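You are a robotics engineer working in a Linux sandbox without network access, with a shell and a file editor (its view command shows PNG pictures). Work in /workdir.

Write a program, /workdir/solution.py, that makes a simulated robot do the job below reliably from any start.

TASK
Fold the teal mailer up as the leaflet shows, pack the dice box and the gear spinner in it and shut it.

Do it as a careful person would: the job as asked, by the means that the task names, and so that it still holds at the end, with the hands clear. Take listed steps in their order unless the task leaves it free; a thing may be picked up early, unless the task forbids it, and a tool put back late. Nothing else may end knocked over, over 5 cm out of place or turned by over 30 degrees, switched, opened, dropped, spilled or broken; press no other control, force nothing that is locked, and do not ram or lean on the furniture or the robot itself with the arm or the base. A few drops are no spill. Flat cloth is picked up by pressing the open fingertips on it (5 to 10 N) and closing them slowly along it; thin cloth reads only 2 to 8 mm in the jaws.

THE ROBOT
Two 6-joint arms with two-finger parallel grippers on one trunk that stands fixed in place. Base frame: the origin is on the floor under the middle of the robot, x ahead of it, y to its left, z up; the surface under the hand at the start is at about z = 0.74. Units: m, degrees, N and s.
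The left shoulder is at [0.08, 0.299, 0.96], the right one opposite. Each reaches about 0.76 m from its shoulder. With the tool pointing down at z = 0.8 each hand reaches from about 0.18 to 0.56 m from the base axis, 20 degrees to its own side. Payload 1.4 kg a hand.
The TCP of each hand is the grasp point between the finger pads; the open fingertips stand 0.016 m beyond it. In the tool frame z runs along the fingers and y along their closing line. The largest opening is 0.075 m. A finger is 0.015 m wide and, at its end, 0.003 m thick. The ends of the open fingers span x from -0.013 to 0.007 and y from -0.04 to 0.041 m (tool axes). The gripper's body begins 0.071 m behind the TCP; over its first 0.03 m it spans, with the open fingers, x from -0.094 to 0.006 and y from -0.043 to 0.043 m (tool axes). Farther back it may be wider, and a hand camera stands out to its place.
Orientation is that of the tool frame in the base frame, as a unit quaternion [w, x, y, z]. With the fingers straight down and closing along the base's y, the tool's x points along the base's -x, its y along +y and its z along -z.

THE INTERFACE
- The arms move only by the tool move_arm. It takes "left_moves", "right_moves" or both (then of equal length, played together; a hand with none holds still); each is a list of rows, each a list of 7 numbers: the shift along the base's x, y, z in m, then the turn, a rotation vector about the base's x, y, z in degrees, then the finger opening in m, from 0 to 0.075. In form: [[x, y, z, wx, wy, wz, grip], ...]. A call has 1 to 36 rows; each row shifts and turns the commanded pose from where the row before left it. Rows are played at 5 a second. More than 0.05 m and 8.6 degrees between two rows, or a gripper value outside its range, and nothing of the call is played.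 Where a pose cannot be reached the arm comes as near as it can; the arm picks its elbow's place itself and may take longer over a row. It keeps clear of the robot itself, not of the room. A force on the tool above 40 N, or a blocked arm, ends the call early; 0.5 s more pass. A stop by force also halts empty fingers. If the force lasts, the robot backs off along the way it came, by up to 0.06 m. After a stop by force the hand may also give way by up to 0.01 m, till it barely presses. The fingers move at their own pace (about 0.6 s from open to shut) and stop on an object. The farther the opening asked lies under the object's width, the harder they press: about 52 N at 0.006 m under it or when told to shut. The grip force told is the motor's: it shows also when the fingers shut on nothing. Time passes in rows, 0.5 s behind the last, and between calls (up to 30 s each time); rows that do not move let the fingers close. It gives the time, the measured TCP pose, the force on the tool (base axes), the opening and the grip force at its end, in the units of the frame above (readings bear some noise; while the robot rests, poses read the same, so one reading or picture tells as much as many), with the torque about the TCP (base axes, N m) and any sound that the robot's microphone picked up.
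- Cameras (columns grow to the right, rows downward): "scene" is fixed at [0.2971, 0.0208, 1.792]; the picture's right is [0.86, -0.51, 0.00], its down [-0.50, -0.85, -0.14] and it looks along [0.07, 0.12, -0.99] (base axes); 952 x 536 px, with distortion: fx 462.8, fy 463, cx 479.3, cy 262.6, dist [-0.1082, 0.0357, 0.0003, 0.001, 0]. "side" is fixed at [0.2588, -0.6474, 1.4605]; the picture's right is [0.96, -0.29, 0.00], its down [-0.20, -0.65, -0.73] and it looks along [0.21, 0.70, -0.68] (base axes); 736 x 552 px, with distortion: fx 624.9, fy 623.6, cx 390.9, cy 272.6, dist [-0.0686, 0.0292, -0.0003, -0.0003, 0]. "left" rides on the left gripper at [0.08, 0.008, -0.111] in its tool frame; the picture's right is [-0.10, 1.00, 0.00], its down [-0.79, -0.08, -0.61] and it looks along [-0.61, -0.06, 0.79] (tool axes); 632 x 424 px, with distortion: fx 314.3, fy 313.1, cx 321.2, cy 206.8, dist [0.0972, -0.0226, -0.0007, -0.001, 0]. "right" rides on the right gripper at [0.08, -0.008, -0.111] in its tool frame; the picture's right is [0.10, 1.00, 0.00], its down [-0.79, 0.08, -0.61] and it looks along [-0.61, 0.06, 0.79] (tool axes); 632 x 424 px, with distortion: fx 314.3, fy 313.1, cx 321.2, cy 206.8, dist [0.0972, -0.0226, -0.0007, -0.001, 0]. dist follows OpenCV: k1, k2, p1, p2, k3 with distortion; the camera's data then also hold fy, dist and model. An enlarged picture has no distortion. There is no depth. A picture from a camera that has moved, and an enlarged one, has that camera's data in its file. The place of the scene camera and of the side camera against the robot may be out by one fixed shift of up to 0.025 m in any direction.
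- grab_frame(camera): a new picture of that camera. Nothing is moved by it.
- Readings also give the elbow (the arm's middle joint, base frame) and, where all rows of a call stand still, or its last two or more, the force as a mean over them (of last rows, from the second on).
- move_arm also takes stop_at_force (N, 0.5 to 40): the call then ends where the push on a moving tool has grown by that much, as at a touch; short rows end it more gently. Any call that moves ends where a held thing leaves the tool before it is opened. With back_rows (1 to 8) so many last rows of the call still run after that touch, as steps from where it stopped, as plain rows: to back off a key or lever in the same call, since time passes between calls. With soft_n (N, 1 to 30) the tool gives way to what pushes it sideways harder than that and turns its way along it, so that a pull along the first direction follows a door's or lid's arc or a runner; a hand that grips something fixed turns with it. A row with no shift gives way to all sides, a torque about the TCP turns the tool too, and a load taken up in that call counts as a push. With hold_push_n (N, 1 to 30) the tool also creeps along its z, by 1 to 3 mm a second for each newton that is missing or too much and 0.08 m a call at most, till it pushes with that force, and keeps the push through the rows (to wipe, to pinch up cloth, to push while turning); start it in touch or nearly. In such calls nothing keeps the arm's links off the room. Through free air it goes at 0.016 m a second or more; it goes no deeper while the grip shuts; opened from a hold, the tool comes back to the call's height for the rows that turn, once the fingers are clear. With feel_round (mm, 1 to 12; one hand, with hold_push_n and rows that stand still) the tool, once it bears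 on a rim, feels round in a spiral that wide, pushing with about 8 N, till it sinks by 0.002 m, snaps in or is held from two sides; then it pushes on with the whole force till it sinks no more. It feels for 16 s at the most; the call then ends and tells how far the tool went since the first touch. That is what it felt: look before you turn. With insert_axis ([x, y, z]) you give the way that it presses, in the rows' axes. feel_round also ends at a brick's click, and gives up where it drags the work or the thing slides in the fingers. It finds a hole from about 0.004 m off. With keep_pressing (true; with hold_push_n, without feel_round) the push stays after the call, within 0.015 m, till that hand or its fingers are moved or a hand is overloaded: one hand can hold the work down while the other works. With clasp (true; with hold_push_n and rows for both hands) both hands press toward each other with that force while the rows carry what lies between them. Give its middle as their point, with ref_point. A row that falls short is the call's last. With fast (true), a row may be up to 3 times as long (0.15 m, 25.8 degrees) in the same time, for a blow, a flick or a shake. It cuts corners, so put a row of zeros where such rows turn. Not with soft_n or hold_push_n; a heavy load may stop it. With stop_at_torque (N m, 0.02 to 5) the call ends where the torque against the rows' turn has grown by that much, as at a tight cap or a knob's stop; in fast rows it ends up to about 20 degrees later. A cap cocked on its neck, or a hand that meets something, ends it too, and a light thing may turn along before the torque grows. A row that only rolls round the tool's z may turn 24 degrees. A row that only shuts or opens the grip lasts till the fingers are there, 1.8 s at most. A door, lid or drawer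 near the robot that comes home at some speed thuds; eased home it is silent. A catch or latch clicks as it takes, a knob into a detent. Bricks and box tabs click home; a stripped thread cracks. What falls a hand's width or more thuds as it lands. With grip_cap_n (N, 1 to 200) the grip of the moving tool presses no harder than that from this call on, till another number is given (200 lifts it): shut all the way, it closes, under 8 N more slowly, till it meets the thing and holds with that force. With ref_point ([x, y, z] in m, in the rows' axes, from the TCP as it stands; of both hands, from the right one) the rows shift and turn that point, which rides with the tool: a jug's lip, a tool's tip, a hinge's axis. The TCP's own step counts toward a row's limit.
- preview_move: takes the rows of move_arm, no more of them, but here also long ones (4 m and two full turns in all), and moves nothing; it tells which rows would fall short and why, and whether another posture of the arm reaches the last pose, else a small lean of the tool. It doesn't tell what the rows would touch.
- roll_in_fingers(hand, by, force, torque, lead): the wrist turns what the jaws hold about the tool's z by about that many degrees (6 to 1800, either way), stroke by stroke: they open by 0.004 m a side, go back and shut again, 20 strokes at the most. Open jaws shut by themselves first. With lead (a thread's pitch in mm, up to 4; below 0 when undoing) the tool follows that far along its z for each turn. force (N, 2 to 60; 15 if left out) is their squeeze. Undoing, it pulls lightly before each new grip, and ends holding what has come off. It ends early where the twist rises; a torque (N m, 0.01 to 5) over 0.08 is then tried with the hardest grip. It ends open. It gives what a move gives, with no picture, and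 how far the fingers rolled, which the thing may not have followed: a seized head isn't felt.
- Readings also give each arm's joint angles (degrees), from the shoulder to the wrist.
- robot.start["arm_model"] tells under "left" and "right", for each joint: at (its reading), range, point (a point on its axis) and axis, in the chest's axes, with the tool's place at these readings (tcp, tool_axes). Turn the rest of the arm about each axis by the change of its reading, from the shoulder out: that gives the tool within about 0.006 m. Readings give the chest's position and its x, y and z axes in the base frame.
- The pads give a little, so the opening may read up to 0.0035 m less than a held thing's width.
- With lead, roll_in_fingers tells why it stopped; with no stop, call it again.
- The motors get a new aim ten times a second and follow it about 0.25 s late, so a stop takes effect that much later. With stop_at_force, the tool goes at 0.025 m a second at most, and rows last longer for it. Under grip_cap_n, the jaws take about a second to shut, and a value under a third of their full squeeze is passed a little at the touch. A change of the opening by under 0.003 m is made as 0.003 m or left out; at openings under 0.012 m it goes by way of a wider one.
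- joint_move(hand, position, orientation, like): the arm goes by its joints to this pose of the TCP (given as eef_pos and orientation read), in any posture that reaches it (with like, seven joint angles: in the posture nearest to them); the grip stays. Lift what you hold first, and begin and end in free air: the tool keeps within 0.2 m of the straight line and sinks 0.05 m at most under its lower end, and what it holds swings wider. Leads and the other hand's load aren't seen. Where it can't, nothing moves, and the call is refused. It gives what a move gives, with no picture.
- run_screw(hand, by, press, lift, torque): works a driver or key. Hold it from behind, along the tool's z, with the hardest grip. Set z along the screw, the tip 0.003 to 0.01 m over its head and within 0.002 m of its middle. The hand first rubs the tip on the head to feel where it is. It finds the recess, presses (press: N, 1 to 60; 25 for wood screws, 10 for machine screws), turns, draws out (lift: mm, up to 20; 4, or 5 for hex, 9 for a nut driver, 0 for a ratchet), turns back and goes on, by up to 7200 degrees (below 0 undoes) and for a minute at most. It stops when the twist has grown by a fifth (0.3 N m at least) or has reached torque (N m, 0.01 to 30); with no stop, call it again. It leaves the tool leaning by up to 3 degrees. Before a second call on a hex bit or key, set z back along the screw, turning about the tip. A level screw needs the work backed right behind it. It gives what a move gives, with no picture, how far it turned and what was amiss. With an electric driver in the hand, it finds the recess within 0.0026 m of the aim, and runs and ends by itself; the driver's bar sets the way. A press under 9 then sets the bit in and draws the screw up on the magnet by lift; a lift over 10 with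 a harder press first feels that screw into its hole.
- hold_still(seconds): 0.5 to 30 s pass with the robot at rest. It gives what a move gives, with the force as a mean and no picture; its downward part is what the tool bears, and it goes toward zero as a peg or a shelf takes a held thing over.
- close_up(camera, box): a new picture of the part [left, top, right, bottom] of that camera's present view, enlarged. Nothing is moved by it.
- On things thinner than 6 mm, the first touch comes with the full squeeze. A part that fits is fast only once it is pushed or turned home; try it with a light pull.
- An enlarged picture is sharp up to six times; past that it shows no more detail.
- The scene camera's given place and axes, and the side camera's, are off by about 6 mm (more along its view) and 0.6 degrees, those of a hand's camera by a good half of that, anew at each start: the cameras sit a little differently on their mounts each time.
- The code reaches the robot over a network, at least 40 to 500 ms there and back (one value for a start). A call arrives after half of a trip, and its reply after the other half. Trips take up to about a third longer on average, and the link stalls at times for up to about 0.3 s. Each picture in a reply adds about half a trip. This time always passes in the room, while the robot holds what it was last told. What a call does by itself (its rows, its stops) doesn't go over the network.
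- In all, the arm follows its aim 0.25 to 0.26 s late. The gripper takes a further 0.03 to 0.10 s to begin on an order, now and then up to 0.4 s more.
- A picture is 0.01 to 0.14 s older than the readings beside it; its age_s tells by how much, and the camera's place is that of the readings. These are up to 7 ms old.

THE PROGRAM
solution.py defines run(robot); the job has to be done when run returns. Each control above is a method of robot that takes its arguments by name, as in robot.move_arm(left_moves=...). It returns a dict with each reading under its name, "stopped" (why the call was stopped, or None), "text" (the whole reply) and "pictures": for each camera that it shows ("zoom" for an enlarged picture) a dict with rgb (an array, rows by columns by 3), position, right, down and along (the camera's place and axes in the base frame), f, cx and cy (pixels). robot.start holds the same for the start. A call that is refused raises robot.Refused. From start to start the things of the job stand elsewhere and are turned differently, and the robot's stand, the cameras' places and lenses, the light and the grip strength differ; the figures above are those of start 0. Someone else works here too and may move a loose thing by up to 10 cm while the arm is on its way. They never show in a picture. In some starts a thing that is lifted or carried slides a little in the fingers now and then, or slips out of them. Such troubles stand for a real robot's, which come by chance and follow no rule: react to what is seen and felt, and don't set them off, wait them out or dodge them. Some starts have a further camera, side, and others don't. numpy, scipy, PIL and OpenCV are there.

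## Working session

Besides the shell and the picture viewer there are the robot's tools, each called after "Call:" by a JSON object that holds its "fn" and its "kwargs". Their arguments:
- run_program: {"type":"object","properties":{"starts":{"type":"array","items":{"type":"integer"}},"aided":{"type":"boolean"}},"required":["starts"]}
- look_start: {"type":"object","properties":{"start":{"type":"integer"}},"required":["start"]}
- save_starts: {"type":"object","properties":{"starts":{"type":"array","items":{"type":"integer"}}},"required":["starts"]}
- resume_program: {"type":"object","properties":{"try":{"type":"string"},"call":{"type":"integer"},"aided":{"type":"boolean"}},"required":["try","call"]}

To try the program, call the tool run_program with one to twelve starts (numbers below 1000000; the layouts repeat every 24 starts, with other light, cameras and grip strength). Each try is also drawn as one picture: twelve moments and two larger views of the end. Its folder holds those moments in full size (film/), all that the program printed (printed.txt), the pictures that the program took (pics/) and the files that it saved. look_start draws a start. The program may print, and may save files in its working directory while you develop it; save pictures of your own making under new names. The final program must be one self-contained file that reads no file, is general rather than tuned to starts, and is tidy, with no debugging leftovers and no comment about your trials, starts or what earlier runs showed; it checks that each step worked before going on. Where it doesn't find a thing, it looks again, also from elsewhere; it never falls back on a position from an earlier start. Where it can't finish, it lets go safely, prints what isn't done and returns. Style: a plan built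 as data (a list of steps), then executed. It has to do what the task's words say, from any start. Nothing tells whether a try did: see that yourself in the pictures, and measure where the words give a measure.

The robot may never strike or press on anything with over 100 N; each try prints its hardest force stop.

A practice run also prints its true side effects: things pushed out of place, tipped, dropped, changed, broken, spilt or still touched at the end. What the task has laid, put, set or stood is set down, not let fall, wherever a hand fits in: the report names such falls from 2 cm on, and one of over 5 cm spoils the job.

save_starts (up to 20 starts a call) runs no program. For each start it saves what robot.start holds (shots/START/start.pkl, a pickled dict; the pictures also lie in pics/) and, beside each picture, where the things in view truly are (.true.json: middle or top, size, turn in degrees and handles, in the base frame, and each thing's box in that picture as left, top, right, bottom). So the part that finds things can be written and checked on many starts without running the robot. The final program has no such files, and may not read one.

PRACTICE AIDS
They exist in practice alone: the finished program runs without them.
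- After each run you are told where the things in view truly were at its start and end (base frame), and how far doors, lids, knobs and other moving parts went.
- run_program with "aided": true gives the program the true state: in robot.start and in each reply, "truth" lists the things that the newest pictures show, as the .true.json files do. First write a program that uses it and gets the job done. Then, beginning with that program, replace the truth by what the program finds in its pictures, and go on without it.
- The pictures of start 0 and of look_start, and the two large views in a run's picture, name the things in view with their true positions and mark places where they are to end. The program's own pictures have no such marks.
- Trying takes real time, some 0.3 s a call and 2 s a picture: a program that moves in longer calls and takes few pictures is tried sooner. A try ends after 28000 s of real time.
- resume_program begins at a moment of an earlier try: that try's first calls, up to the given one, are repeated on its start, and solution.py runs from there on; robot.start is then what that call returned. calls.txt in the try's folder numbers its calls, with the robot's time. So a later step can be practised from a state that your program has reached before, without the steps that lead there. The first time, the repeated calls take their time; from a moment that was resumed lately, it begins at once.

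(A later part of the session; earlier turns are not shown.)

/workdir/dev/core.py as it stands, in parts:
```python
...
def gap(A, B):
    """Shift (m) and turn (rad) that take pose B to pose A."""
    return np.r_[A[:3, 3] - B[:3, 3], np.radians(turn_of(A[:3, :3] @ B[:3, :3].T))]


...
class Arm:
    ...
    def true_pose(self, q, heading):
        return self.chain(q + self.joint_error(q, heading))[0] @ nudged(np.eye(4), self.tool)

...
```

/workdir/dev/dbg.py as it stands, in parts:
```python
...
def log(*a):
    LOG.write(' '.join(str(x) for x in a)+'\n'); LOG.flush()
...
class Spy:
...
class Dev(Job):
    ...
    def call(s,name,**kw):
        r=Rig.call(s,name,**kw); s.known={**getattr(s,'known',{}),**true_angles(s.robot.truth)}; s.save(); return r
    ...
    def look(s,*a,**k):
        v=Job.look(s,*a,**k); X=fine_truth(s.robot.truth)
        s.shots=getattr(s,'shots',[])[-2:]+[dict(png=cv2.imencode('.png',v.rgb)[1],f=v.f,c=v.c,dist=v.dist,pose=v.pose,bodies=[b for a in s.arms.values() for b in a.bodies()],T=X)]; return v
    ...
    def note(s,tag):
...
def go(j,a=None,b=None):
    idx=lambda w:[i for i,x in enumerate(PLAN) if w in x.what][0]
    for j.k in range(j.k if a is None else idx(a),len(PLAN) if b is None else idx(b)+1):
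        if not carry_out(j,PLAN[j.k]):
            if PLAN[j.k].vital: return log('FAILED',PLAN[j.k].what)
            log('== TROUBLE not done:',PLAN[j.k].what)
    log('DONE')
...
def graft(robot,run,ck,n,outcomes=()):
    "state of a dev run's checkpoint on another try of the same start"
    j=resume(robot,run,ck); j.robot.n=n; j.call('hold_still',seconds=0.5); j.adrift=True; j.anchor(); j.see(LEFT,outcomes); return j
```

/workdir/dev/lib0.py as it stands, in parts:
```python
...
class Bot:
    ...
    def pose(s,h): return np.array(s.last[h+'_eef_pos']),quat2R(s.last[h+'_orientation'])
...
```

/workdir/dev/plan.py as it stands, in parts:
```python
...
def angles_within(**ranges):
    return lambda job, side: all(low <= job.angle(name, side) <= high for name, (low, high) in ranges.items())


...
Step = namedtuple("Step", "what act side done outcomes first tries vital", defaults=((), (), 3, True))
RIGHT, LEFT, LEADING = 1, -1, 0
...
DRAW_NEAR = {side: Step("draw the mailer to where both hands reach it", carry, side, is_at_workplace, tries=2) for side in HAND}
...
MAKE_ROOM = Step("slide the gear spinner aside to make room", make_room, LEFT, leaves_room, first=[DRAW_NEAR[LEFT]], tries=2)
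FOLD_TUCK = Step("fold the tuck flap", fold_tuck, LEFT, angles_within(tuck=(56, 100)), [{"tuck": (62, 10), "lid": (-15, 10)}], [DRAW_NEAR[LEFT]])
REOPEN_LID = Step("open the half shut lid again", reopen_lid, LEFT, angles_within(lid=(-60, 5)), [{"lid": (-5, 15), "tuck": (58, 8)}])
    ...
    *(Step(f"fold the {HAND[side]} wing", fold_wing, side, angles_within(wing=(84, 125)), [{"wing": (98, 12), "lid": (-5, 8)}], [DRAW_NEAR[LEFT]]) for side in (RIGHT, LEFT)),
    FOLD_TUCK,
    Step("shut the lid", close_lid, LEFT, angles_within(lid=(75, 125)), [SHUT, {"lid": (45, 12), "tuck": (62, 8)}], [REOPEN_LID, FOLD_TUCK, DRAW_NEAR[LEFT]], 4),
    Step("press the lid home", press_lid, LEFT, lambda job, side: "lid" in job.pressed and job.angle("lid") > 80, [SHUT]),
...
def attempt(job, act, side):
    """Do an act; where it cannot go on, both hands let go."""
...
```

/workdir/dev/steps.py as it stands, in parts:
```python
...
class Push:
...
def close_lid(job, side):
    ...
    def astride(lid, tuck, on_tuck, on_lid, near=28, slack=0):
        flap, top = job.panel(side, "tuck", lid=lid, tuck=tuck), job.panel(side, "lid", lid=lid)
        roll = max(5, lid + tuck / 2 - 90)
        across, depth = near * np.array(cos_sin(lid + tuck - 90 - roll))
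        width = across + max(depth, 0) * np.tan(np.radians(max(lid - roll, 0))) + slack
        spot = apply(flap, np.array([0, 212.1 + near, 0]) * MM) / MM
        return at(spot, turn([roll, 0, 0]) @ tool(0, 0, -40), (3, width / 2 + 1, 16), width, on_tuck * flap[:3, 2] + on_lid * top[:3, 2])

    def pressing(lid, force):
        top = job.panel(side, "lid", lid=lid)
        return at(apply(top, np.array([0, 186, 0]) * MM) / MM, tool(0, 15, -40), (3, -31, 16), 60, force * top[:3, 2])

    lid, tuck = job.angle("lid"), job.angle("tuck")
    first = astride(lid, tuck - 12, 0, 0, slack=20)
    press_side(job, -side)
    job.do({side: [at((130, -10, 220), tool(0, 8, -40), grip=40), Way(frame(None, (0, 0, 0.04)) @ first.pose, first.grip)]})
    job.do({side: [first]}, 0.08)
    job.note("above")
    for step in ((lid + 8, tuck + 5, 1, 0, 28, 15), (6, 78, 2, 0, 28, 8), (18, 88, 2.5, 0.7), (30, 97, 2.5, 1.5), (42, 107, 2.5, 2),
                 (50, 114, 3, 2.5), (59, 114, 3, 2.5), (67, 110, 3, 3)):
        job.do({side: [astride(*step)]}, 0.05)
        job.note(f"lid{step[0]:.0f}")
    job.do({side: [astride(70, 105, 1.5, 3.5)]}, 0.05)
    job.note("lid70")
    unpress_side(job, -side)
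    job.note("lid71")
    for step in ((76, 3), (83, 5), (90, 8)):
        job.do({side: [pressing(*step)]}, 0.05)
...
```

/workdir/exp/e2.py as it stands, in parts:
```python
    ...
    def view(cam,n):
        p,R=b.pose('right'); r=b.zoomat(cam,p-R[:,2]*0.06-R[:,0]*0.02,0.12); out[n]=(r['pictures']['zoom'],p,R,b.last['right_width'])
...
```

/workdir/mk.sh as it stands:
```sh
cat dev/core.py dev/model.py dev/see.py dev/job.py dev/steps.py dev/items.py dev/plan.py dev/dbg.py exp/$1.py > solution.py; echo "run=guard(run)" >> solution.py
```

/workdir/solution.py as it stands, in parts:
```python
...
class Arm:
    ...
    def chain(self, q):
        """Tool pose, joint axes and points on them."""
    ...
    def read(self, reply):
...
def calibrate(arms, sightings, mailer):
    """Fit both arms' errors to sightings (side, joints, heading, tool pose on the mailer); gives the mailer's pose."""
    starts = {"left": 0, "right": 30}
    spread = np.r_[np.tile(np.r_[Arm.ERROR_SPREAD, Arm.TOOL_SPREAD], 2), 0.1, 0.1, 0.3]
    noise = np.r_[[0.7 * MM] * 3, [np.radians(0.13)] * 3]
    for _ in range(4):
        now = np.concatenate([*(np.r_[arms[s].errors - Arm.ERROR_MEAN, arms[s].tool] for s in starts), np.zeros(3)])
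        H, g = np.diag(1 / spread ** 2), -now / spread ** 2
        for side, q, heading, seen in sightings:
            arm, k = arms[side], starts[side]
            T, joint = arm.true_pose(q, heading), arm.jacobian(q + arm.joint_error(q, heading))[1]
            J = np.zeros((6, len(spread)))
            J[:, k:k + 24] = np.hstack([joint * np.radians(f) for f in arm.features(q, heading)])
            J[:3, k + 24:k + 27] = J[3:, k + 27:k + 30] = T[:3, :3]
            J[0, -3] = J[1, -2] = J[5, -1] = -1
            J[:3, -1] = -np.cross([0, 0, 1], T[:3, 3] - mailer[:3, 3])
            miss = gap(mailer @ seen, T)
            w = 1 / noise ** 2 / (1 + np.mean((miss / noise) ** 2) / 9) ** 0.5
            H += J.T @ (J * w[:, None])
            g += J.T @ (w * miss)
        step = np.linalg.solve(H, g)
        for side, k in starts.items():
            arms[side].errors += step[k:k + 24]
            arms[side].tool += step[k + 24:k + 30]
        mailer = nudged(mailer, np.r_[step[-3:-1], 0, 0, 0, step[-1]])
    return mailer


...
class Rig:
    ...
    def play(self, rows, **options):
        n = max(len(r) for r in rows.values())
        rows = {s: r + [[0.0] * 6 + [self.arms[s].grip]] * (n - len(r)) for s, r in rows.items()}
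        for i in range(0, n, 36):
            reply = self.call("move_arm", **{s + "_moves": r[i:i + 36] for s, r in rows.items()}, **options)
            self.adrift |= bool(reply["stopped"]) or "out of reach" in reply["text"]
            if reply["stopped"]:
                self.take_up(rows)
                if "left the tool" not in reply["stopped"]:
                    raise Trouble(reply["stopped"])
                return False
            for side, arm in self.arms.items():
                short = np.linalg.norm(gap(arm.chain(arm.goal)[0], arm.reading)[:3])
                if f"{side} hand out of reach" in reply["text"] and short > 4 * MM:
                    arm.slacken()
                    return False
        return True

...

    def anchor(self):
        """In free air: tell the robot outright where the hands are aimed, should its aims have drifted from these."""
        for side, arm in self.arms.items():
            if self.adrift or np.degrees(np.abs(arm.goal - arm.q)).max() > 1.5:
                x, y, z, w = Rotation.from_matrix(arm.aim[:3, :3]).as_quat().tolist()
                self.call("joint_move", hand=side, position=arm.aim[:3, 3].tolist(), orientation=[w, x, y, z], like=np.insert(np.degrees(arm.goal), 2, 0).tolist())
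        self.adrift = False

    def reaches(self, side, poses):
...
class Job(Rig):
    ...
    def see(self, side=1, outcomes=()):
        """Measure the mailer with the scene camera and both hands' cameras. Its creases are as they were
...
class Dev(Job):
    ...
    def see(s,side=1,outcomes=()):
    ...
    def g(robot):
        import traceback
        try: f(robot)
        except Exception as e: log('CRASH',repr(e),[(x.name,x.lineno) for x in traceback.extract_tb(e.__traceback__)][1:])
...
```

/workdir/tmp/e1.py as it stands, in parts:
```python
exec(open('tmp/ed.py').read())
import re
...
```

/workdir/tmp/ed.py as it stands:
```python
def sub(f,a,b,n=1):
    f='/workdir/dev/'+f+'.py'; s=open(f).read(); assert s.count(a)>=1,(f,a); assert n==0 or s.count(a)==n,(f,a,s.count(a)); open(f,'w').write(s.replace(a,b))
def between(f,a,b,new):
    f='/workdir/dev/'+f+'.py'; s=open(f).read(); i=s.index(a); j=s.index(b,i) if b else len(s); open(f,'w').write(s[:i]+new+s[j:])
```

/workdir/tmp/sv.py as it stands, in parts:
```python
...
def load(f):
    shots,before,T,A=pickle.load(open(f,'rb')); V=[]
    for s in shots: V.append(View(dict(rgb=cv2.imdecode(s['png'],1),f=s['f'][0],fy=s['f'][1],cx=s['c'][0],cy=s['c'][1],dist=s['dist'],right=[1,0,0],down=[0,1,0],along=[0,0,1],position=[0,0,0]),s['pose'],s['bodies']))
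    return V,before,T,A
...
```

```bash
cd /workdir && cat > exp/g7.py <<'E'
def run(robot):
    global calibrate, fit_view
    old,oldfit=calibrate,fit_view; fits=[]
    def fv(view,pose,*a):
        p0=view.pose.copy(); r=oldfit(view,pose,*a); fits.append((r,gap(view.pose,p0))); log('fit',r,(gap(view.pose,p0)*[1e3,1e3,1e3,57,57,57]).round(1)); return r
    def cal(arms,sightings,mailer):
        pickle.dump(({k:vars(a) for k,a in arms.items()},sightings,mailer),open('sight.pkl','wb'))
        m=old(arms,sightings,mailer)
        for side,q,h,seen in sightings: log(side,np.degrees(q).round(0),(gap(m@seen,arms[side].true_pose(q,h))*[1e3,1e3,1e3,57,57,57]).round(1))
        return m
    calibrate,fit_view=cal,fv
    go(Dev(Spy(robot)),'find the flat','find the flat')
E
sh mk.sh g7; sed -n '/^def fit_mount/,/^$/p' dev/see.py
```

```text
(no output)
```

Call:
{"fn": "run_program", "kwargs": {"starts": [119], "aided": true}}

```text
start 119: the program ran to its end; ended at 92 s after 80 calls; force stops 0; side effects: none; picture: runs/105_start119/film.png
truly, at the start (base frame, m): teal mailer middle [0.541, 0.095, 0.741], turned 103.0 degrees; dice box middle [0.408, -0.22, 0.749], turned -172.0 degrees; teal mailer inside top [0.537, 0.094, 0.743], turned 103.0 degrees; gear spinner middle [0.481, 0.411, 0.748], turned -167.0 degrees; teal mailer tuck flap middle [0.308, 0.041, 0.741], turned to -0.0 degrees (shut 90.0, open 0.0); teal mailer left lid wing middle [0.404, -0.034, 0.741], turned to 0.0 degrees (shut 90.0, open 0.0); teal mailer lid middle [0.383, 0.058, 0.741], turned to -0.0 degrees (shut 90.0, open 0.0); teal mailer left back ear middle [0.486, -0.023, 0.741], turned to 0.0 degrees (shut 90.0, open 0.0); teal mailer right lid wing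 middle [0.361, 0.15, 0.741], turned to 0.0 degrees (shut 90.0, open 0.0); teal mailer back wall middle [0.461, 0.076, 0.741], turned to -0.0 degrees (shut 90.0, open 0.0); teal mailer right back ear middle [0.439, 0.176, 0.741], turned to 0.0 degrees (shut 90.0, open 0.0); teal mailer left outer wall middle [0.567, -0.016, 0.741], turned to -0.0 degrees (shut 90.0, open 0.0); teal mailer left wall top middle [0.575, -0.049, 0.741], turned to -0.0 degrees (shut 90.0, open 0.0); teal mailer left inner wall middle [0.582, -0.081, 0.741], turned to -0.0 degrees (shut 90.0, open 0.0); teal mailer right outer wall middle [0.515, 0.206, 0.741], turned to -0.0 degrees (shut 90.0, open 0.0); teal mailer right wall top middle [0.507, 0.239, 0.741], turned to -0.0 degrees (shut 90.0, open 0.0)
truly, at the end (base frame, m): teal mailer middle [0.541, 0.095, 0.741], turned 103.0 degrees; dice box middle [0.408, -0.22, 0.749], turned -172.0 degrees; teal mailer inside top [0.537, 0.094, 0.743], turned 103.0 degrees; gear spinner middle [0.481, 0.411, 0.748], turned -167.0 degrees; teal mailer right lid wing middle [0.361, 0.15, 0.741], turned to 0.0 degrees (shut 90.0, open 0.0); teal mailer right back ear middle [0.439, 0.176, 0.741], turned to 0.0 degrees (shut 90.0, open 0.0); teal mailer right inner wall middle [0.5, 0.271, 0.741], turned to -0.0 degrees (shut 90.0, open 0.0); teal mailer right wall top middle [0.507, 0.239, 0.741], turned to -0.0 degrees (shut 90.0, open 0.0); teal mailer right outer wall middle [0.515, 0.206, 0.741], turned to -0.0 degrees (shut 90.0, open 0.0); teal mailer lid middle [0.383, 0.058, 0.741], turned to -0.0 degrees (shut 90.0, open 0.0); teal mailer left lid wing middle [0.404, -0.034, 0.741], turned to 0.0 degrees (shut 90.0, open 0.0); teal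 mailer back wall middle [0.461, 0.076, 0.741], turned to -0.0 degrees (shut 90.0, open 0.0); teal mailer tuck flap middle [0.308, 0.041, 0.741], turned to -0.0 degrees (shut 90.0, open 0.0); teal mailer right front ear middle [0.596, 0.213, 0.741], turned to -0.0 degrees (shut 90.0, open 0.0); teal mailer left back ear middle [0.486, -0.023, 0.741], turned to 0.0 degrees (shut 90.0, open 0.0); teal mailer left inner wall middle [0.582, -0.081, 0.741], turned to -0.0 degrees (shut 90.0, open 0.0)
truly, parts that move: teal mailer tuck flap turns from 90 (shut) to 0 (open) degrees: -0 at the start, -0 to -0 on the way, -0 at the end; teal mailer left lid wing turns from 90 (shut) to 0 (open) degrees: 0 at the start, 0 to 0 on the way, 0 at the end; teal mailer lid turns from 90 (shut) to 0 (open) degrees: -0 at the start, -0 to -0 on the way, -0 at the end; teal mailer left back ear turns from 90 (shut) to 0 (open) degrees: 0 at the start, 0 to 0 on the way, 0 at the end; teal mailer right lid wing turns from 90 (shut) to 0 (open) degrees: 0 at the start, 0 to 0 on the way, 0 at the end; teal mailer back wall turns from 90 (shut) to 0 (open) degrees: -0 at the start, -0 to -0 on the way, -0 at the end; teal mailer right back ear turns from 90 (shut) to 0 (open) degrees: 0 at the start, 0 to 0 on the way, 0 at the end; teal mailer left outer wall turns from 90 (shut) to 0 (open) degrees: -0 at the start, -0 to -0 on the way, -0 at the end
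0 s: find the flat mailer
```

```bash
cd /workdir && d=$(ls -d runs/*_start119 | tail -1); echo $d; grep -v '^$' $d/log.txt | sed 's/  */ /g' | cut -c1-150
```

```text
runs/105_start119
[0] == find the flat mailer
fit [158. 159.] [-1.7 -6.6 1.7 0.3 0. 2.8]
fit [153. 202.] [ 9.8 -9.3 -2.4 1.5 -1.9 2.3]
fit [101. 113.] [ 12.9 -12.1 3.5 1.7 0.8 3.2]
fit [172. 173.] [-2.3 -8.4 -1.6 -0.3 1.7 2.4]
fit [106. 125.] [ 3.5 -7.6 -2.2 0.5 -1.4 2.2]
fit [119. 120.] [-1.5 -7.3 3.1 0.9 0.6 3. ]
fit [162. 185.] [-3.7 -5.8 3. 0.5 2.9 2.4]
fit [155. 156.] [ 7.8 -16.1 6.5 1.6 1. 2.9]
fit [120. 131.] [ 13.3 -12.5 3.2 1.5 2.2 2.9]
fit [162. 205.] [ 10.3 -10.8 0. 1.3 0.1 3. ]
fit [117. 117.] [ 0.1 -11.2 3.3 0.6 -0.1 2.9]
fit [199. 219.] [ 6.1 -14.3 -1.2 -1.5 1.2 1.7]
fit [166. 166.] [ 7.9 -16.4 4.4 -3.2 1.8 2. ]
fit [125. 138.] [ 15.9 -17.5 5.3 -3.8 1.5 2. ]
fit [117. 127.] [ -7.2 -27.2 -13. -4.4 5.5 1.8]
fit [173. 175.] [22.3 -9.5 19.9 0.4 -1.8 1.7]
fit [104. 105.] [ 9.7 -20.8 -10.7 -7. 4.5 2.1]
fit [180. 197.] [25.6 -6.2 18.4 0.1 -2.5 1.8]
fit [137. 176.] [ 6.3 -18.8 -5.3 -4.9 2.4 1.9]
fit [121. 136.] [ 4.7 -9.7 7.8 -1.1 1. 1.6]
fit [108. 147.] [ 6.4 -8. -0.8 -2.8 1.5 1.7]
fit [123. 171.] [ 14.6 -18. 1. -4.7 1.2 1.8]
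left [ 30. 29. 83. 54. 100. -60.] [ 0.2 0.2 1. -0. -0.1 0.1]
left [ 42. 38. 78. 63. 119. 38.] [-0.2 0.4 -1.4 0.1 -0. 0.2]
left [11. 47. 66. 62. 80. 42.] [ 0.2 0.7 1. -0.2 -0.2 0.3]
left [ 12. 22. 100. 37. 81. -91.] [-0.1 -1.8 0.7 -0. 0. -0.3]
left [ 51. 41. 83. 44. 120. -13.] [ 0.4 0.9 -3. 0.4 0.1 0. ]
left [ 33. 32. 86. 48. 88. -45.] [ 0.3 0.1 -0.2 0.2 0. 0.1]
left [ 9. 51. 60. 65. 57. -98.] [0.2 0.1 0.3 0. 0.1 0. ]
left [ 9. 47. 57. 76. 74. 11.] [-0.5 -0.9 0.5 0. -0.2 -0. ]
left [ 13. 26. 103. 35. 64. 49.] [ 0.3 0.7 -0.2 0.1 0. 0. ]
left [34. 21. 97. 40. 96. 52.] [-0.8 -0.4 -0.4 0.1 -0.1 -0.2]
left [ 20. 36. 78. 56. 99. -39.] [-0.1 -0.7 0.9 -0.1 -0. 0.1]
right [ 26. 24. 92. 48. 66. -58.] [-1.9 0.9 -2.3 -0.2 0. 0. ]
right [43. 46. 56. 68. 99. -1.] [ 1.1 1.6 1.7 0.3 -0.3 -0.2]
right [ 56. 61. 42. 76. 112. -37.] [ 1.5 -0.3 3.1 -0.1 -0.2 -0.1]
right [ 32. 66. 28. 71. 83. -40.] [-15.5 -9.6 -13.4 -1.7 2.7 -0.2]
right [ 25. 49. 58. 70. 81. -54.] [16.6 8.4 17.7 1.1 -2.5 -0.3]
right [ 50. 64. 26. 74. 118. -52.] [ -8.4 -6. -13.8 -2.1 1.8 0.1]
right [ 38. 37. 86. 39. 89. -49.] [17.7 13.1 17.8 2.3 -3.4 -0.1]
right [ 49. 64. 36. 67. 108. 62.] [ 0.2 -1.4 1.8 0.1 -0. -0. ]
right [23. 54. 49. 75. 61. 18.] [-0.2 0.3 2.8 -0.1 -0.1 -0.1]
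right [28. 40. 84. 27. 75. 56.] [-2.1 -0.1 -4. 0.1 -0.1 0.1]
right [ 55. 35. 87. 33. 117. -27.] [ 0.5 -0.8 -8.3 -0.1 0. 0.2]
D [-11.5 -1.5 0. 0. 0. -3.7]
[80] 91s SEE 530,93,103 
DONE
```

```bash
cd /workdir && grep -v preview runs/105_start119/calls.txt | awk '{printf "%s:%s:%s ", $1,$2,substr($4,1,5)}' | cut -c500-1500; echo; python3 - <<'E'
import glob,json,pickle,numpy as np
fs=sorted(glob.glob('runs/105_start119/pics/*_right.json'))
src=open('solution.py').read(); import os; os.chdir('tmp'); g={'__name__':'s'}; exec(src,g); os.chdir('..')
arms,sights,m=pickle.load(open('runs/105_start119/sight.pkl','rb'))
A=g['Arm'].__new__(g['Arm']); vars(A).update(arms['right'])
S=[s for s in sights if s[0]=='right']
print(len(fs),len(S)); print(json.load(open(fs[-1])).keys())
for f,s in zip(fs[-11:],S):
    c=json.load(open(f)); p=(A.chain(s[1])[0]@A.mount)[:3,3]
    print(f[-14:],c.get('age_s'),((np.array(c['position'])-p)*1000).round(1),s[2].round(1),(g['gap'](m@s[3],A.true_pose(s[1],s[2]))*[1e3,1e3,1e3,57,57,57]).round(1))
E
```

```text
:grab_ 55:63.4:move_ 56:63.6:grab_ 58:66.2:move_ 59:66.4:grab_ 61:70.5:move_ 62:70.7:grab_ 64:73.4:move_ 65:74.3:joint 66:74.5:grab_ 68:76.9:move_ 69:77.1:grab_ 71:81.4:move_ 72:81.6:grab_ 73:85.0:move_ 74:86.2:move_ 75:86.4:grab_ 76:87.6:close 77:91.1:move_ 78:91.3:close 79:91.7:close 80:92.1:close 

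12 11
dict_keys(['position', 'right', 'down', 'along', 'f', 'cx', 'cy', 'fy', 'dist', 'model', 'age_s'])
047_right.json 0.035 [3.9 2.3 3.9] [ 1.  1. -1. -1. -1. -1.] [  5.5 -12.8  -0.6  -1.6   1.5   1.6]
051_right.json 0.018 [ 5.3 -0.4  2.9] [ 1.  1. -1.  1.  1.  1.] [  8.6 -19.1   1.8  -3.1   2.    1.8]
054_right.json 0.037 [3.1 4.3 1.8] [ 1.  1. -1.  1.  1. -1.] [ 14.  -19.3   2.9  -3.8   1.6   1.7]
059_right.json 0.032 [3.8 0.3 1. ] [-1.   1.  -1.   1.  -0.3 -1. ] [-13.8 -30.7 -20.3  -4.4   5.8   1.6]
062_right.json 0.04 [ 4.6  2.  -2.9] [-1. -1.  1. -1. -1. -1.] [27.5 -5.1 23.1  0.3 -1.5  1.5]
066_right.json 0.041 [1.2 4.5 2.9] [ 1.  1. -1.  1.  1.  1.] [  0.4 -28.3 -18.4  -7.    4.6   1.8]
069_right.json 0.044 [4.  3.2 3.8] [-1. -1.  1. -1. -1.  1.] [29.9 -1.4 23.1  0.1 -2.2  1.6]
073_right.json 0.034 [ 1.6 -5.9  2.1] [ 1.  1. -1.  1.  1.  1.] [  6.5 -26.4  -4.9  -4.5   2.4   1.7]
077_right.json 0.018 [ 5.  -4.4 -0.5] [-1.  -0.3 -1.   1.  -1.  -1. ] [  6.2 -14.2   4.6  -0.9   1.2   1.4]
081_right.json 0.038 [ 2.5 -5.8  0.2] [ 1. -1.  1. -1.  1.  1.] [  6.  -15.3  -4.7  -2.5   1.6   1.6]
084_right.json 0.027 [3.  2.5 4.2] [ 1. -1.  1.  1.  1. -1.] [ 13.4 -19.   -2.7  -4.6   1.4   1.6]
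```

```bash
cd /workdir && cat > exp/g7.py <<'E'
def run(robot):
    global fit_view
    oldfit=fit_view; j=Dev(Spy(robot)); n=[0]
    def fv(view,pose,*a):
        p0=view.pose.copy(); r=oldfit(view,pose,*a); n[0]+=1
        if n[0]>11:
            arm=j.arms['right']; S=[1e3,1e3,1e3,57,57,57]; q=arm.q.copy(); out=[(gap(view.pose,p0)*S).round(0), np.degrees(arm.goal-arm.q).round(1)]
            for k in range(2):
                if k: j.call('hold_still',seconds=0.5)
                v=j.look('right'); p=v.pose.copy(); oldfit(v,pose); out+=[(gap(v.pose,p)*S).round(0),round(float(np.degrees(arm.q-q)[2]),1)]
            log('fit',*out)
        return r
    fit_view=fv
    go(j,'find the flat','find the flat')
E
sh mk.sh g7
```

```text
(no output)
```

Call:
{"fn": "run_program", "kwargs": {"starts": [119], "aided": true}}

```text
start 119: the program ran to its end; ended at 117 s after 113 calls; force stops 0; side effects: none; picture: runs/106_start119/film.png
truly, at the start (base frame, m): teal mailer middle [0.541, 0.095, 0.741], turned 103.0 degrees; dice box middle [0.408, -0.22, 0.749], turned -172.0 degrees; teal mailer inside top [0.537, 0.094, 0.743], turned 103.0 degrees; gear spinner middle [0.481, 0.411, 0.748], turned -167.0 degrees; teal mailer tuck flap middle [0.308, 0.041, 0.741], turned to -0.0 degrees (shut 90.0, open 0.0); teal mailer left lid wing middle [0.404, -0.034, 0.741], turned to 0.0 degrees (shut 90.0, open 0.0); teal mailer lid middle [0.383, 0.058, 0.741], turned to -0.0 degrees (shut 90.0, open 0.0); teal mailer left back ear middle [0.486, -0.023, 0.741], turned to 0.0 degrees (shut 90.0, open 0.0); teal mailer right lid wing middle [0.361, 0.15, 0.741], turned to 0.0 degrees (shut 90.0, open 0.0); teal mailer back wall middle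 [0.461, 0.076, 0.741], turned to -0.0 degrees (shut 90.0, open 0.0); teal mailer right back ear middle [0.439, 0.176, 0.741], turned to 0.0 degrees (shut 90.0, open 0.0); teal mailer left outer wall middle [0.567, -0.016, 0.741], turned to -0.0 degrees (shut 90.0, open 0.0); teal mailer left wall top middle [0.575, -0.049, 0.741], turned to -0.0 degrees (shut 90.0, open 0.0); teal mailer left inner wall middle [0.582, -0.081, 0.741], turned to -0.0 degrees (shut 90.0, open 0.0); teal mailer right outer wall middle [0.515, 0.206, 0.741], turned to -0.0 degrees (shut 90.0, open 0.0); teal mailer right wall top middle [0.507, 0.239, 0.741], turned to -0.0 degrees (shut 90.0, open 0.0)
truly, at the end (base frame, m): teal mailer middle [0.541, 0.095, 0.741], turned 103.0 degrees; dice box middle [0.408, -0.22, 0.749], turned -172.0 degrees; teal mailer inside top [0.537, 0.094, 0.743], turned 103.0 degrees; gear spinner middle [0.481, 0.411, 0.748], turned -167.0 degrees; teal mailer right lid wing middle [0.361, 0.15, 0.741], turned to 0.0 degrees (shut 90.0, open 0.0); teal mailer right back ear middle [0.439, 0.176, 0.741], turned to 0.0 degrees (shut 90.0, open 0.0); teal mailer right inner wall middle [0.5, 0.271, 0.741], turned to -0.0 degrees (shut 90.0, open 0.0); teal mailer right wall top middle [0.507, 0.239, 0.741], turned to -0.0 degrees (shut 90.0, open 0.0); teal mailer right outer wall middle [0.515, 0.206, 0.741], turned to -0.0 degrees (shut 90.0, open 0.0); teal mailer lid middle [0.383, 0.058, 0.741], turned to -0.0 degrees (shut 90.0, open 0.0); teal mailer back wall middle [0.461, 0.076, 0.741], turned to -0.0 degrees (shut 90.0, open 0.0); teal mailer left lid wing middle [0.404, -0.034, 0.741], turned to 0.0 degrees (shut 90.0, open 0.0); teal mailer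 tuck flap middle [0.308, 0.041, 0.741], turned to -0.0 degrees (shut 90.0, open 0.0); teal mailer right front ear middle [0.596, 0.213, 0.741], turned to -0.0 degrees (shut 90.0, open 0.0); teal mailer left back ear middle [0.486, -0.023, 0.741], turned to 0.0 degrees (shut 90.0, open 0.0); teal mailer left inner wall middle [0.582, -0.081, 0.741], turned to -0.0 degrees (shut 90.0, open 0.0)
truly, parts that move: teal mailer tuck flap turns from 90 (shut) to 0 (open) degrees: -0 at the start, -0 to -0 on the way, -0 at the end; teal mailer left lid wing turns from 90 (shut) to 0 (open) degrees: 0 at the start, 0 to 0 on the way, 0 at the end; teal mailer lid turns from 90 (shut) to 0 (open) degrees: -0 at the start, -0 to -0 on the way, -0 at the end; teal mailer left back ear turns from 90 (shut) to 0 (open) degrees: 0 at the start, 0 to 0 on the way, 0 at the end; teal mailer right lid wing turns from 90 (shut) to 0 (open) degrees: 0 at the start, 0 to 0 on the way, 0 at the end; teal mailer back wall turns from 90 (shut) to 0 (open) degrees: -0 at the start, -0 to -0 on the way, -0 at the end; teal mailer right back ear turns from 90 (shut) to 0 (open) degrees: 0 at the start, 0 to 0 on the way, 0 at the end; teal mailer left outer wall turns from 90 (shut) to 0 (open) degrees: -0 at the start, -0 to -0 on the way, -0 at the end
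0 s: find the flat mailer
```

```bash
cd /workdir && d=$(ls -d runs/*_start119 | tail -1); echo $d; grep -v '^$' $d/log.txt | sed 's/  */ /g; s/\. / /g' | cut -c1-190
```

```text
runs/106_start119
[0] == find the flat mailer
fit [ 6 -14 -1 -1 1 2.] [ 0.1 -0.2 0.1 0.2 0.3 0.3] [ 6 -14 -1 -1 1 2.] 0.0 [ 6 -14 -1 -1 1 2.] 0.0
fit [ 8 -16 5 -3 2 2.] [-0.1 0.3 -0.3 0.2 0.1 0.3] [ 8 -16 5 -3 2 2.] 0.0 [ 8 -16 4 -3 2 2.] -0.1
fit [ 16 -18 5 -4 2 2.] [-0.1 0 0.3 -0.2 0.3 -0.4] [ 16 -18 5 -4 2 2.] 0.0 [ 16 -18 6 -4 1 2.] 0.0
fit [ -3 -23 -3 -3 3 2.] [ 0.1 0.6 -0.9 0.4 -0 0 ] [ -1 -22 3 -2 1 2.] 0.0 [ -2 -23 1 -2 2 2.] -0.6
fit [ 22 -11 18 0 -2 2.] [ 0.3 -0.3 0 -1 0.3 0.2] [ 22 -11 24 1 -4 2.] 0.0 [ 6 -17 2 -1 2 2.] -0.2
fit [ 10 -21 -9 -7 4 2.] [-0.2 0.6 -0.5 0.9 0.1 -0.5] [ 12 -20 -5 -6 3 2.] 0.0 [ 12 -20 2 -4 2 2.] 1.1
fit [ 21 -12 12 -1 -1 2.] [-0.1 -0 0.2 0 -0.1 -0 ] [ 12 -18 2 -3 1 2.] 0.0 [ 11 -18 1 -3 2 2.] 0.3
fit [ 8 -18 -3 -4 2 2.] [-0 0.7 -0.9 0.7 0 0.1] [ 8 -18 -3 -4 2 2.] 0.0 [ 8 -18 -2 -4 2 2.] 0.0
fit [ 4 -9 7 -1 1 2.] [ 0.1 0.3 -1.3 0.5 0.1 -0.3] [ 4 -9 7 -1 1 2.] 0.0 [ 4 -9 7 -1 1 2.] 0.0
fit [ 7 -9 -1 -3 1 2.] [-0 -0.2 -0.4 -0.1 -0.1 0.1] [ 7 -9 -1 -3 1 2.] 0.0 [ 7 -9 -1 -3 1 2.] 0.0
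fit [ 14 -18 1 -5 1 2.] [-0 -0.2 -0.2 -0.4 0.2 -0.3] [ 14 -18 1 -5 1 2.] 0.0 [ 14 -18 1 -5 1 2.] 0.0
D [-11.1 -2.9 0 0 0 -1.8]
[113] 116s SEE 530,92,103 
DONE
```

```bash
cd /workdir && cat > tmp/e.py <<'E'
exec(open('tmp/ed.py').read())
sub('core','''        for side, arm in self.arms.items():
            if self.adrift or np.degrees(np.abs(arm.goal - arm.q)).max() > 1.5:
''','''        self.rest()
        for side, arm in self.arms.items():
            if self.adrift or np.degrees(np.abs(arm.goal - arm.q)).max() > 1.5:
''')
sub('core','''like=np.insert(np.degrees(arm.goal), 2, 0).tolist())
''','''like=np.insert(np.degrees(arm.goal), 2, 0).tolist())
                self.rest()
''')
sub('core','''    def anchor(self):''','''    def rest(self):
        """Wait till the arms have stopped swinging, so that pictures match the readings."""
        for _ in range(6):
            before = [arm.q for arm in self.arms.values()]
            self.call("hold_still", seconds=0.5)
            if np.degrees(np.abs(np.subtract([arm.q for arm in self.arms.values()], before))).max() < 0.15:
                return

    def anchor(self):''')
sub('core','''    for _ in range(4):
        now = np.concatenate''','''    for strictness in (0.5, 0.5, 0.5, 1, 1, 1.5, 1.5, 1.5):
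        now = np.concatenate''')
sub('core','''/ 9) ** 0.5''','''/ 9) ** strictness''')
sub('core','''"""Fit both arms' errors to sightings (side, joints, heading, tool pose on the mailer); gives the mailer's pose."""''','''"""Fit both arms' errors to sightings (side, joints, heading, tool pose on the mailer); gives the mailer's pose.
    Sightings that disagree with the others count less and less."""''')
E
python3 tmp/e.py && sh mk.sh g1 && python3 - <<'E'
import pickle,numpy as np,os,glob,re
src=open('solution.py').read(); os.chdir('tmp'); g={'__name__':'s'}; exec(src,g); os.chdir('..')
arms,sights,m=pickle.load(open('runs/105_start119/sight.pkl','rb')); A=g['Arm']; AR={}
for h in arms: AR[h]=A.__new__(A); vars(AR[h]).update(arms[h])
m=g['calibrate'](AR,sights,m)
for h,a in AR.items(): print(h,(((a.errors-A.ERROR_MEAN)/A.ERROR_SPREAD)**2).sum().round(),a.errors[:12].round(2))
print([round(float(np.linalg.norm(g['gap'](m@s[3],AR[s[0]].true_pose(s[1],s[2]))[:3])*1e3),1) for s in sights])
for f in sorted(glob.glob('runs/*/log.txt')):
    t=open(f).read()
    if int(f[5:8])<60 or '== shut the lid' not in t: continue
    i=t.index('== shut the lid'); pre=t[:i]; post=t[i:]
    tw=re.findall(r'twisted:[^|]*tuck=(\d+)',pre); see=re.findall(r'SEE.*',pre); tk=re.findall(r'tuck=\d+(?:\([-+]\d+\))?',see[-1]) if see else ''
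    end=post.index('closed') if 'closed' in post else len(post)
    print(f[5:-8],tw[-1:],tk,max([int(x) for x in re.findall(r'tuck=(\d+)',post[:end])] or [0]),post.count('== shut the lid'),end='; ')
E
```

```text
left 13.0 [ 0.5   0.09  0.55  1.5   1.28  2.65  0.05 -0.03  0.03  0.2  -0.69  0.05]
right 13.0 [-0.72 -0.27 -0.83  3.62  0.38 -2.54  0.05  0.09  0.07  0.46 -0.49  0.05]
[0.9, 1.6, 1.1, 2.1, 3.3, 0.4, 0.3, 1.2, 0.6, 1.0, 1.1, 1.0, 0.9, 1.1, 29.6, 32.9, 23.1, 36.1, 5.9, 2.7, 0.9, 2.6]
061_start5 ['111'] ['tuck=64'] 116 1; 062_start10 ['112'] ['tuck=65'] 109 1; 062_start11 ['111'] ['tuck=64'] 115 1; 062_start12 ['111'] ['tuck=64'] 116 1; 062_start7 ['112'] ['tuck=65'] 114 1; 062_start8 ['114'] ['tuck=66'] 115 1; 062_start9 ['109'] ['tuck=63'] 111 1; 063_start11 ['112'] ['tuck=65'] 114 1; 064_start13 ['112'] ['tuck=65'] 116 4; 064_start16 ['111'] ['tuck=64'] 0 4; 064_start18 ['112'] ['tuck=65'] 116 1; 065_start13 []  78 4; 066_start13 ['111'] ['tuck=66'] 107 4; 068_start14 ['111'] [] 116 1; 068_start15 ['109'] ['tuck=63'] 116 1; 069_start19 ['113'] ['tuck=65'] 116 2; 069_start21 ['112'] ['tuck=64'] 116 1; 071_start13 ['113'] ['tuck=66'] 116 1; 071_start17 ['113'] ['tuck=65'] 116 1; 071_start20 ['112'] ['tuck=65'] 116 1; 071_start22 ['110'] ['tuck=64'] 109 1; 071_start23 ['113'] ['tuck=66'] 116 1; 100_start109 ['113'] ['tuck=66'] 115 1; 100_start116 ['110'] [] 108 1; 103_start119 ['111'] ['tuck=65'] 116 1; 
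```

```bash
cd /workdir && cat > tmp/e.py <<'E'
exec(open('tmp/ed.py').read())
sub('steps','''    for step in ((lid + 8, tuck + 5, 1, 0, 28, 15), (6, 78, 2, 0, 28, 8), (18, 88, 2.5, 0.7), (30, 97, 2.5, 1.5), (42, 107, 2.5, 2),
                 (50, 114, 3, 2.5), (59, 114, 3, 2.5), (67, 110, 3, 3)):''','''    for step in ((lid + 8, tuck + 1, 0.5, 0, 31, 15), (12, tuck + 4, 1, 0, 31, 10), (25, tuck + 11, 1.5, 0, 31, 6), (35, tuck + 22, 2, 0, 31, 3),
                 (38, 101, 2.7, 0.5, 30), (43, 113, 3, 1.5, 29), (50, 115, 3, 2.5), (59, 114, 3, 2.5), (67, 110, 3, 3)):''')
sub('steps','first = astride(lid, tuck - 12, 0, 0, slack=20)','first = astride(lid, tuck - 12, 0, 0, 31, 20)')
sub('plan','''FOLD_TUCK = Step("fold the tuck flap", fold_tuck, LEFT, angles_within(tuck=(56, 100)), [{"tuck": (62, 10), "lid": (-15, 10)}], [DRAW_NEAR[LEFT]])''',
'''TUCK_BENT = {"tuck": (62, 10), "lid": (-15, 10)}
CREASE_TUCK = Step("crease the tuck flap till it stays well bent", fold_tuck, LEFT, angles_within(tuck=(61, 100)), [TUCK_BENT], [DRAW_NEAR[LEFT]], 2, False)''')
sub('plan','''    FOLD_TUCK,
''','''    Step("fold the tuck flap", fold_tuck, LEFT, angles_within(tuck=(50, 100)), [TUCK_BENT], [DRAW_NEAR[LEFT]]),
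    CREASE_TUCK,
''')
sub('plan','[REOPEN_LID, FOLD_TUCK, DRAW_NEAR[LEFT]]','[REOPEN_LID, CREASE_TUCK, DRAW_NEAR[LEFT]]')
E
python3 tmp/e.py && cat > exp/g2.py <<'E'
def run(robot):
    j=graft(robot,'103_start119',722,621)
    j.note('start'); attempt(j,close_lid,LEFT)
E
sh mk.sh g2; cat > tmp/last.sh <<'E'
d=$(ls -d runs/*_start* | tail -${1:-1}); for x in $d; do echo $x; grep -v '^$' $x/log.txt | sed 's/^\[[0-9]*\] [0-9]*s //; s/  */ /g' | cut -c1-${2:-130}; done
E
```

```text
(no output)
```

Call:
{"fn": "resume_program", "kwargs": {"try": "101_start119", "call": 621, "aided": true}}

```text
start 119: the program ran to its end; ended at 1250 s after 31 calls; force stops 0; side effects: none; picture: runs/107_start119/film.png
truly, at the start (base frame, m): teal mailer middle [0.541, 0.095, 0.741], turned 103.0 degrees; dice box middle [0.408, -0.22, 0.749], turned -172.0 degrees; teal mailer inside top [0.537, 0.094, 0.743], turned 103.0 degrees; gear spinner middle [0.481, 0.411, 0.748], turned -167.0 degrees; teal mailer tuck flap middle [0.308, 0.041, 0.741], turned to -0.0 degrees (shut 90.0, open 0.0); teal mailer left lid wing middle [0.404, -0.034, 0.741], turned to 0.0 degrees (shut 90.0, open 0.0); teal mailer lid middle [0.383, 0.058, 0.741], turned to -0.0 degrees (shut 90.0, open 0.0); teal mailer left back ear middle [0.486, -0.023, 0.741], turned to 0.0 degrees (shut 90.0, open 0.0); teal mailer right lid wing middle [0.361, 0.15, 0.741], turned to 0.0 degrees (shut 90.0, open 0.0); teal mailer back wall middle [0.461, 0.076, 0.741], turned to -0.0 degrees (shut 90.0, open 0.0); teal mailer right back ear middle [0.439, 0.176, 0.741], turned to 0.0 degrees (shut 90.0, open 0.0); teal mailer left outer wall middle [0.567, -0.016, 0.741], turned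 to -0.0 degrees (shut 90.0, open 0.0); teal mailer left wall top middle [0.575, -0.049, 0.741], turned to -0.0 degrees (shut 90.0, open 0.0); teal mailer left inner wall middle [0.582, -0.081, 0.741], turned to -0.0 degrees (shut 90.0, open 0.0); teal mailer right outer wall middle [0.515, 0.206, 0.741], turned to -0.0 degrees (shut 90.0, open 0.0); teal mailer right wall top middle [0.507, 0.239, 0.741], turned to -0.0 degrees (shut 90.0, open 0.0)
truly, at the end (base frame, m): teal mailer middle [0.434, 0.001, 0.741], turned -90.0 degrees; dice box middle [0.437, -0.028, 0.752], turned 178.0 degrees; teal mailer inside top [0.438, 0.001, 0.743], turned -90.0 degrees; gear spinner middle [0.45, 0.025, 0.751], turned 153.0 degrees; teal mailer left wall top middle [0.434, 0.081, 0.802], turned to 92.9 degrees (shut 90.0, open 0.0); teal mailer right wall top middle [0.434, -0.079, 0.802], turned to 94.7 degrees (shut 90.0, open 0.0); teal mailer left outer wall middle [0.434, 0.085, 0.772], turned to 89.6 degrees (shut 90.0, open 0.0); teal mailer right outer wall middle [0.434, -0.082, 0.772], turned to 89.6 degrees (shut 90.0, open 0.0); teal mailer left inner wall middle [0.434, 0.078, 0.772], turned to 86.4 degrees (shut 90.0, open 0.0); teal mailer right inner wall middle [0.434, -0.075, 0.772], turned to 84.6 degrees (shut 90.0, open 0.0); teal mailer left lid wing middle [0.436, 0.069, 0.778], turned to 100.4 degrees (shut 90.0, open 0.0); teal mailer right lid wing middle [0.436, -0.067, 0.778], turned to 99.8 degrees (shut 90.0, open 0.0); teal mailer left back ear middle [0.463, 0.081, 0.77], turned to 89.5 degrees (shut 90.0, open 0.0); teal mailer right back ear middle [0.463, -0.079, 0.77], turned to 89.5 degrees (shut 90.0, open 0.0); teal mailer lid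 middle [0.435, 0.001, 0.8], turned to 91.5 degrees (shut 90.0, open 0.0); teal mailer front wall middle [0.383, 0.001, 0.772], turned to 89.3 degrees (shut 90.0, open 0.0)
truly, parts that move: teal mailer tuck flap turns from 90 (shut) to 0 (open) degrees: -0 at the start, -0 to 115.6 on the way, 88.1 at the end; teal mailer left lid wing turns from 90 (shut) to 0 (open) degrees: 0 at the start, 0 to 100.5 on the way, 100.4 at the end; teal mailer lid turns from 90 (shut) to 0 (open) degrees: -0 at the start, -10.8 to 91.5 on the way, 91.5 at the end; teal mailer left back ear turns from 90 (shut) to 0 (open) degrees: 0 at the start, 0 to 89.5 on the way, 89.5 at the end; teal mailer right lid wing turns from 90 (shut) to 0 (open) degrees: 0 at the start, 0 to 117.8 on the way, 99.8 at the end; teal mailer back wall turns from 90 (shut) to 0 (open) degrees: -0 at the start, -0 to 91.2 on the way, 91.2 at the end; teal mailer right back ear turns from 90 (shut) to 0 (open) degrees: 0 at the start, 0 to 90.1 on the way, 89.5 at the end; teal mailer left outer wall turns from 90 (shut) to 0 (open) degrees: -0 at the start, -0 to 89.6 on the way, 89.6 at the end
```

```bash
cd /workdir && sh tmp/last.sh
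```

```text
runs/107_start119
SEE 419,-5,-90 ERR(2.1,-0.8,0.0) lid=-11 tuck=56(+3) lw=100 lt=93(-5) li=86(+6) ri=88(+3)
start: rw=100 lw=100 rt=91 tuck=56 lid=-11 | d-1,-2,0
side pressed: back=90 | d-4,-3,0 R(72,-16,76) F(3,0,20) w31
above: | d-4,-3,0 L(-4,73,187) F(1,3,2) w36
lid-2: tuck=59 lid=-2 | d-4,-3,0 L(-3,56,185) F(1,4,2) w40
lid12: tuck=62 lid=14 | d-4,-3,0 L(-3,24,174) F(1,4,2) w40
lid25: tuck=69 lid=24 back=91 | d-4,-3,0 L(-4,3,160) F(2,4,2) w37
lid35: tuck=83 lid=35 | d-4,-3,0 L(-3,-11,142) F(1,2,2) w37
lid38: tuck=104 | d-4,-3,0 L(-3,-13,128) F(-1,-2,3) w34
lid43: tuck=116 lid=40 | d-4,-3,0 L(-3,-15,120) F(0,0,5) w32
 !! 643 move_arm stopped in row 2 (left hand): the held thing left the tool; the commanded pose is now the measured one stopped in
lid50: tuck=112 rt=94 lid=52 ri=86 | d-4,-2,0 R(66,-26,74) F(3,-2,22) w30 L(-3,-26,110) F(0,-1,1) w30
lid59: tuck=114 lid=64 rw=101 back=90 | d-4,-2,0 L(-2,-30,95) F(0,-4,5) w30
lid67: lid=72 rw=109 | d-4,-2,0 L(-2,-33,83) F(1,-3,5) w30
lid70: tuck=111 lid=75 rw=118 | d-4,-2,0 L(-3,-35,78) F(0,-1,5) w33
lid71: tuck=100 lid=78 rw=100 ri=85 back=91 | d-6,4,-1 L(-1,-36,75) F(0,-1,3) w33
press3: tuck=95 lid=84 | d-6,1,0 L(3,-54,67) F(-1,-1,1) w60
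press5: tuck=88 lid=92 | d-8,-1,0 L(5,-57,58) F(0,-1,8) w60
press8: | d-8,-1,0
closed: | d-5,2,0
```

Call:
{"fn": "resume_program", "kwargs": {"try": "101_start119", "call": 700, "aided": true}}

```text
start 119: the program ran to its end; ended at 1457 s after 30 calls; force stops 0; side effects: none; picture: runs/108_start119/film.png
truly, at the start (base frame, m): teal mailer middle [0.541, 0.095, 0.741], turned 103.0 degrees; dice box middle [0.408, -0.22, 0.749], turned -172.0 degrees; teal mailer inside top [0.537, 0.094, 0.743], turned 103.0 degrees; gear spinner middle [0.481, 0.411, 0.748], turned -167.0 degrees; teal mailer tuck flap middle [0.308, 0.041, 0.741], turned to -0.0 degrees (shut 90.0, open 0.0); teal mailer left lid wing middle [0.404, -0.034, 0.741], turned to 0.0 degrees (shut 90.0, open 0.0); teal mailer lid middle [0.383, 0.058, 0.741], turned to -0.0 degrees (shut 90.0, open 0.0); teal mailer left back ear middle [0.486, -0.023, 0.741], turned to 0.0 degrees (shut 90.0, open 0.0); teal mailer right lid wing middle [0.361, 0.15, 0.741], turned to 0.0 degrees (shut 90.0, open 0.0); teal mailer back wall middle [0.461, 0.076, 0.741], turned to -0.0 degrees (shut 90.0, open 0.0); teal mailer right back ear middle [0.439, 0.176, 0.741], turned to 0.0 degrees (shut 90.0, open 0.0); teal mailer left outer wall middle [0.567, -0.016, 0.741], turned to -0.0 degrees (shut 90.0, open 0.0); teal mailer left wall top middle [0.575, -0.049, 0.741], turned to -0.0 degrees (shut 90.0, open 0.0); teal mailer left inner wall middle [0.582, -0.081, 0.741], turned to -0.0 degrees (shut 90.0, open 0.0); teal mailer right outer wall middle [0.515, 0.206, 0.741], turned to -0.0 degrees (shut 90.0, open 0.0); teal mailer right wall top middle [0.507, 0.239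, 0.741], turned to -0.0 degrees (shut 90.0, open 0.0)
truly, at the end (base frame, m): teal mailer middle [0.444, 0.0, 0.741], turned -89.0 degrees; dice box middle [0.447, -0.028, 0.752], turned 179.0 degrees; teal mailer inside top [0.448, 0.0, 0.743], turned -89.0 degrees; gear spinner middle [0.459, 0.027, 0.751], turned 154.0 degrees; teal mailer left wall top middle [0.442, 0.08, 0.802], turned to 92.7 degrees (shut 90.0, open 0.0); teal mailer left lid wing middle [0.44, 0.071, 0.816], turned to 92.1 degrees (shut 90.0, open 0.0); teal mailer right wall top middle [0.445, -0.08, 0.802], turned to 92.8 degrees (shut 90.0, open 0.0); teal mailer right lid wing middle [0.443, -0.068, 0.816], turned to 99.6 degrees (shut 90.0, open 0.0); teal mailer left outer wall middle [0.442, 0.083, 0.772], turned to 89.6 degrees (shut 90.0, open 0.0); teal mailer right outer wall middle [0.445, -0.084, 0.772], turned to 89.6 degrees (shut 90.0, open 0.0); teal mailer left inner wall middle [0.442, 0.076, 0.773], turned to 86.6 degrees (shut 90.0, open 0.0); teal mailer right inner wall middle [0.445, -0.076, 0.773], turned to 86.5 degrees (shut 90.0, open 0.0); teal mailer left back ear middle [0.471, 0.081, 0.77], turned to 89.5 degrees (shut 90.0, open 0.0); teal mailer right back ear middle [0.474, -0.079, 0.77], turned to 90.0 degrees (shut 90.0, open 0.0); teal mailer tuck flap middle [0.391, -0.001, 0.855], turned to 58.1 degrees (shut 90.0, open 0.0); teal mailer lid middle [0.455, 0.0, 0.833], turned to 50.6 degrees (shut 90.0, open 0.0)
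truly, parts that move: teal mailer tuck flap turns from 90 (shut) to 0 (open) degrees: -0 at the start, -0 to 107.8 on the way, 58.1 at the end; teal mailer left lid wing turns from 90 (shut) to 0 (open) degrees: 0 at the start, 0 to 100.5 on the way, 92.1 at the end; teal mailer lid turns from 90 (shut) to 0 (open) degrees: -0 at the start, -39.9 to 87.4 on the way, 50.6 at the end; teal mailer left back ear turns from 90 (shut) to 0 (open) degrees: 0 at the start, 0 to 89.5 on the way, 89.5 at the end; teal mailer right lid wing turns from 90 (shut) to 0 (open) degrees: 0 at the start, 0 to 124.4 on the way, 99.6 at the end; teal mailer back wall turns from 90 (shut) to 0 (open) degrees: -0 at the start, -0 to 91.3 on the way, 91.3 at the end; teal mailer right back ear turns from 90 (shut) to 0 (open) degrees: 0 at the start, 0 to 90 on the way, 90 at the end; teal mailer left outer wall turns from 90 (shut) to 0 (open) degrees: -0 at the start, -0 to 89.6 on the way, 89.6 at the end
```

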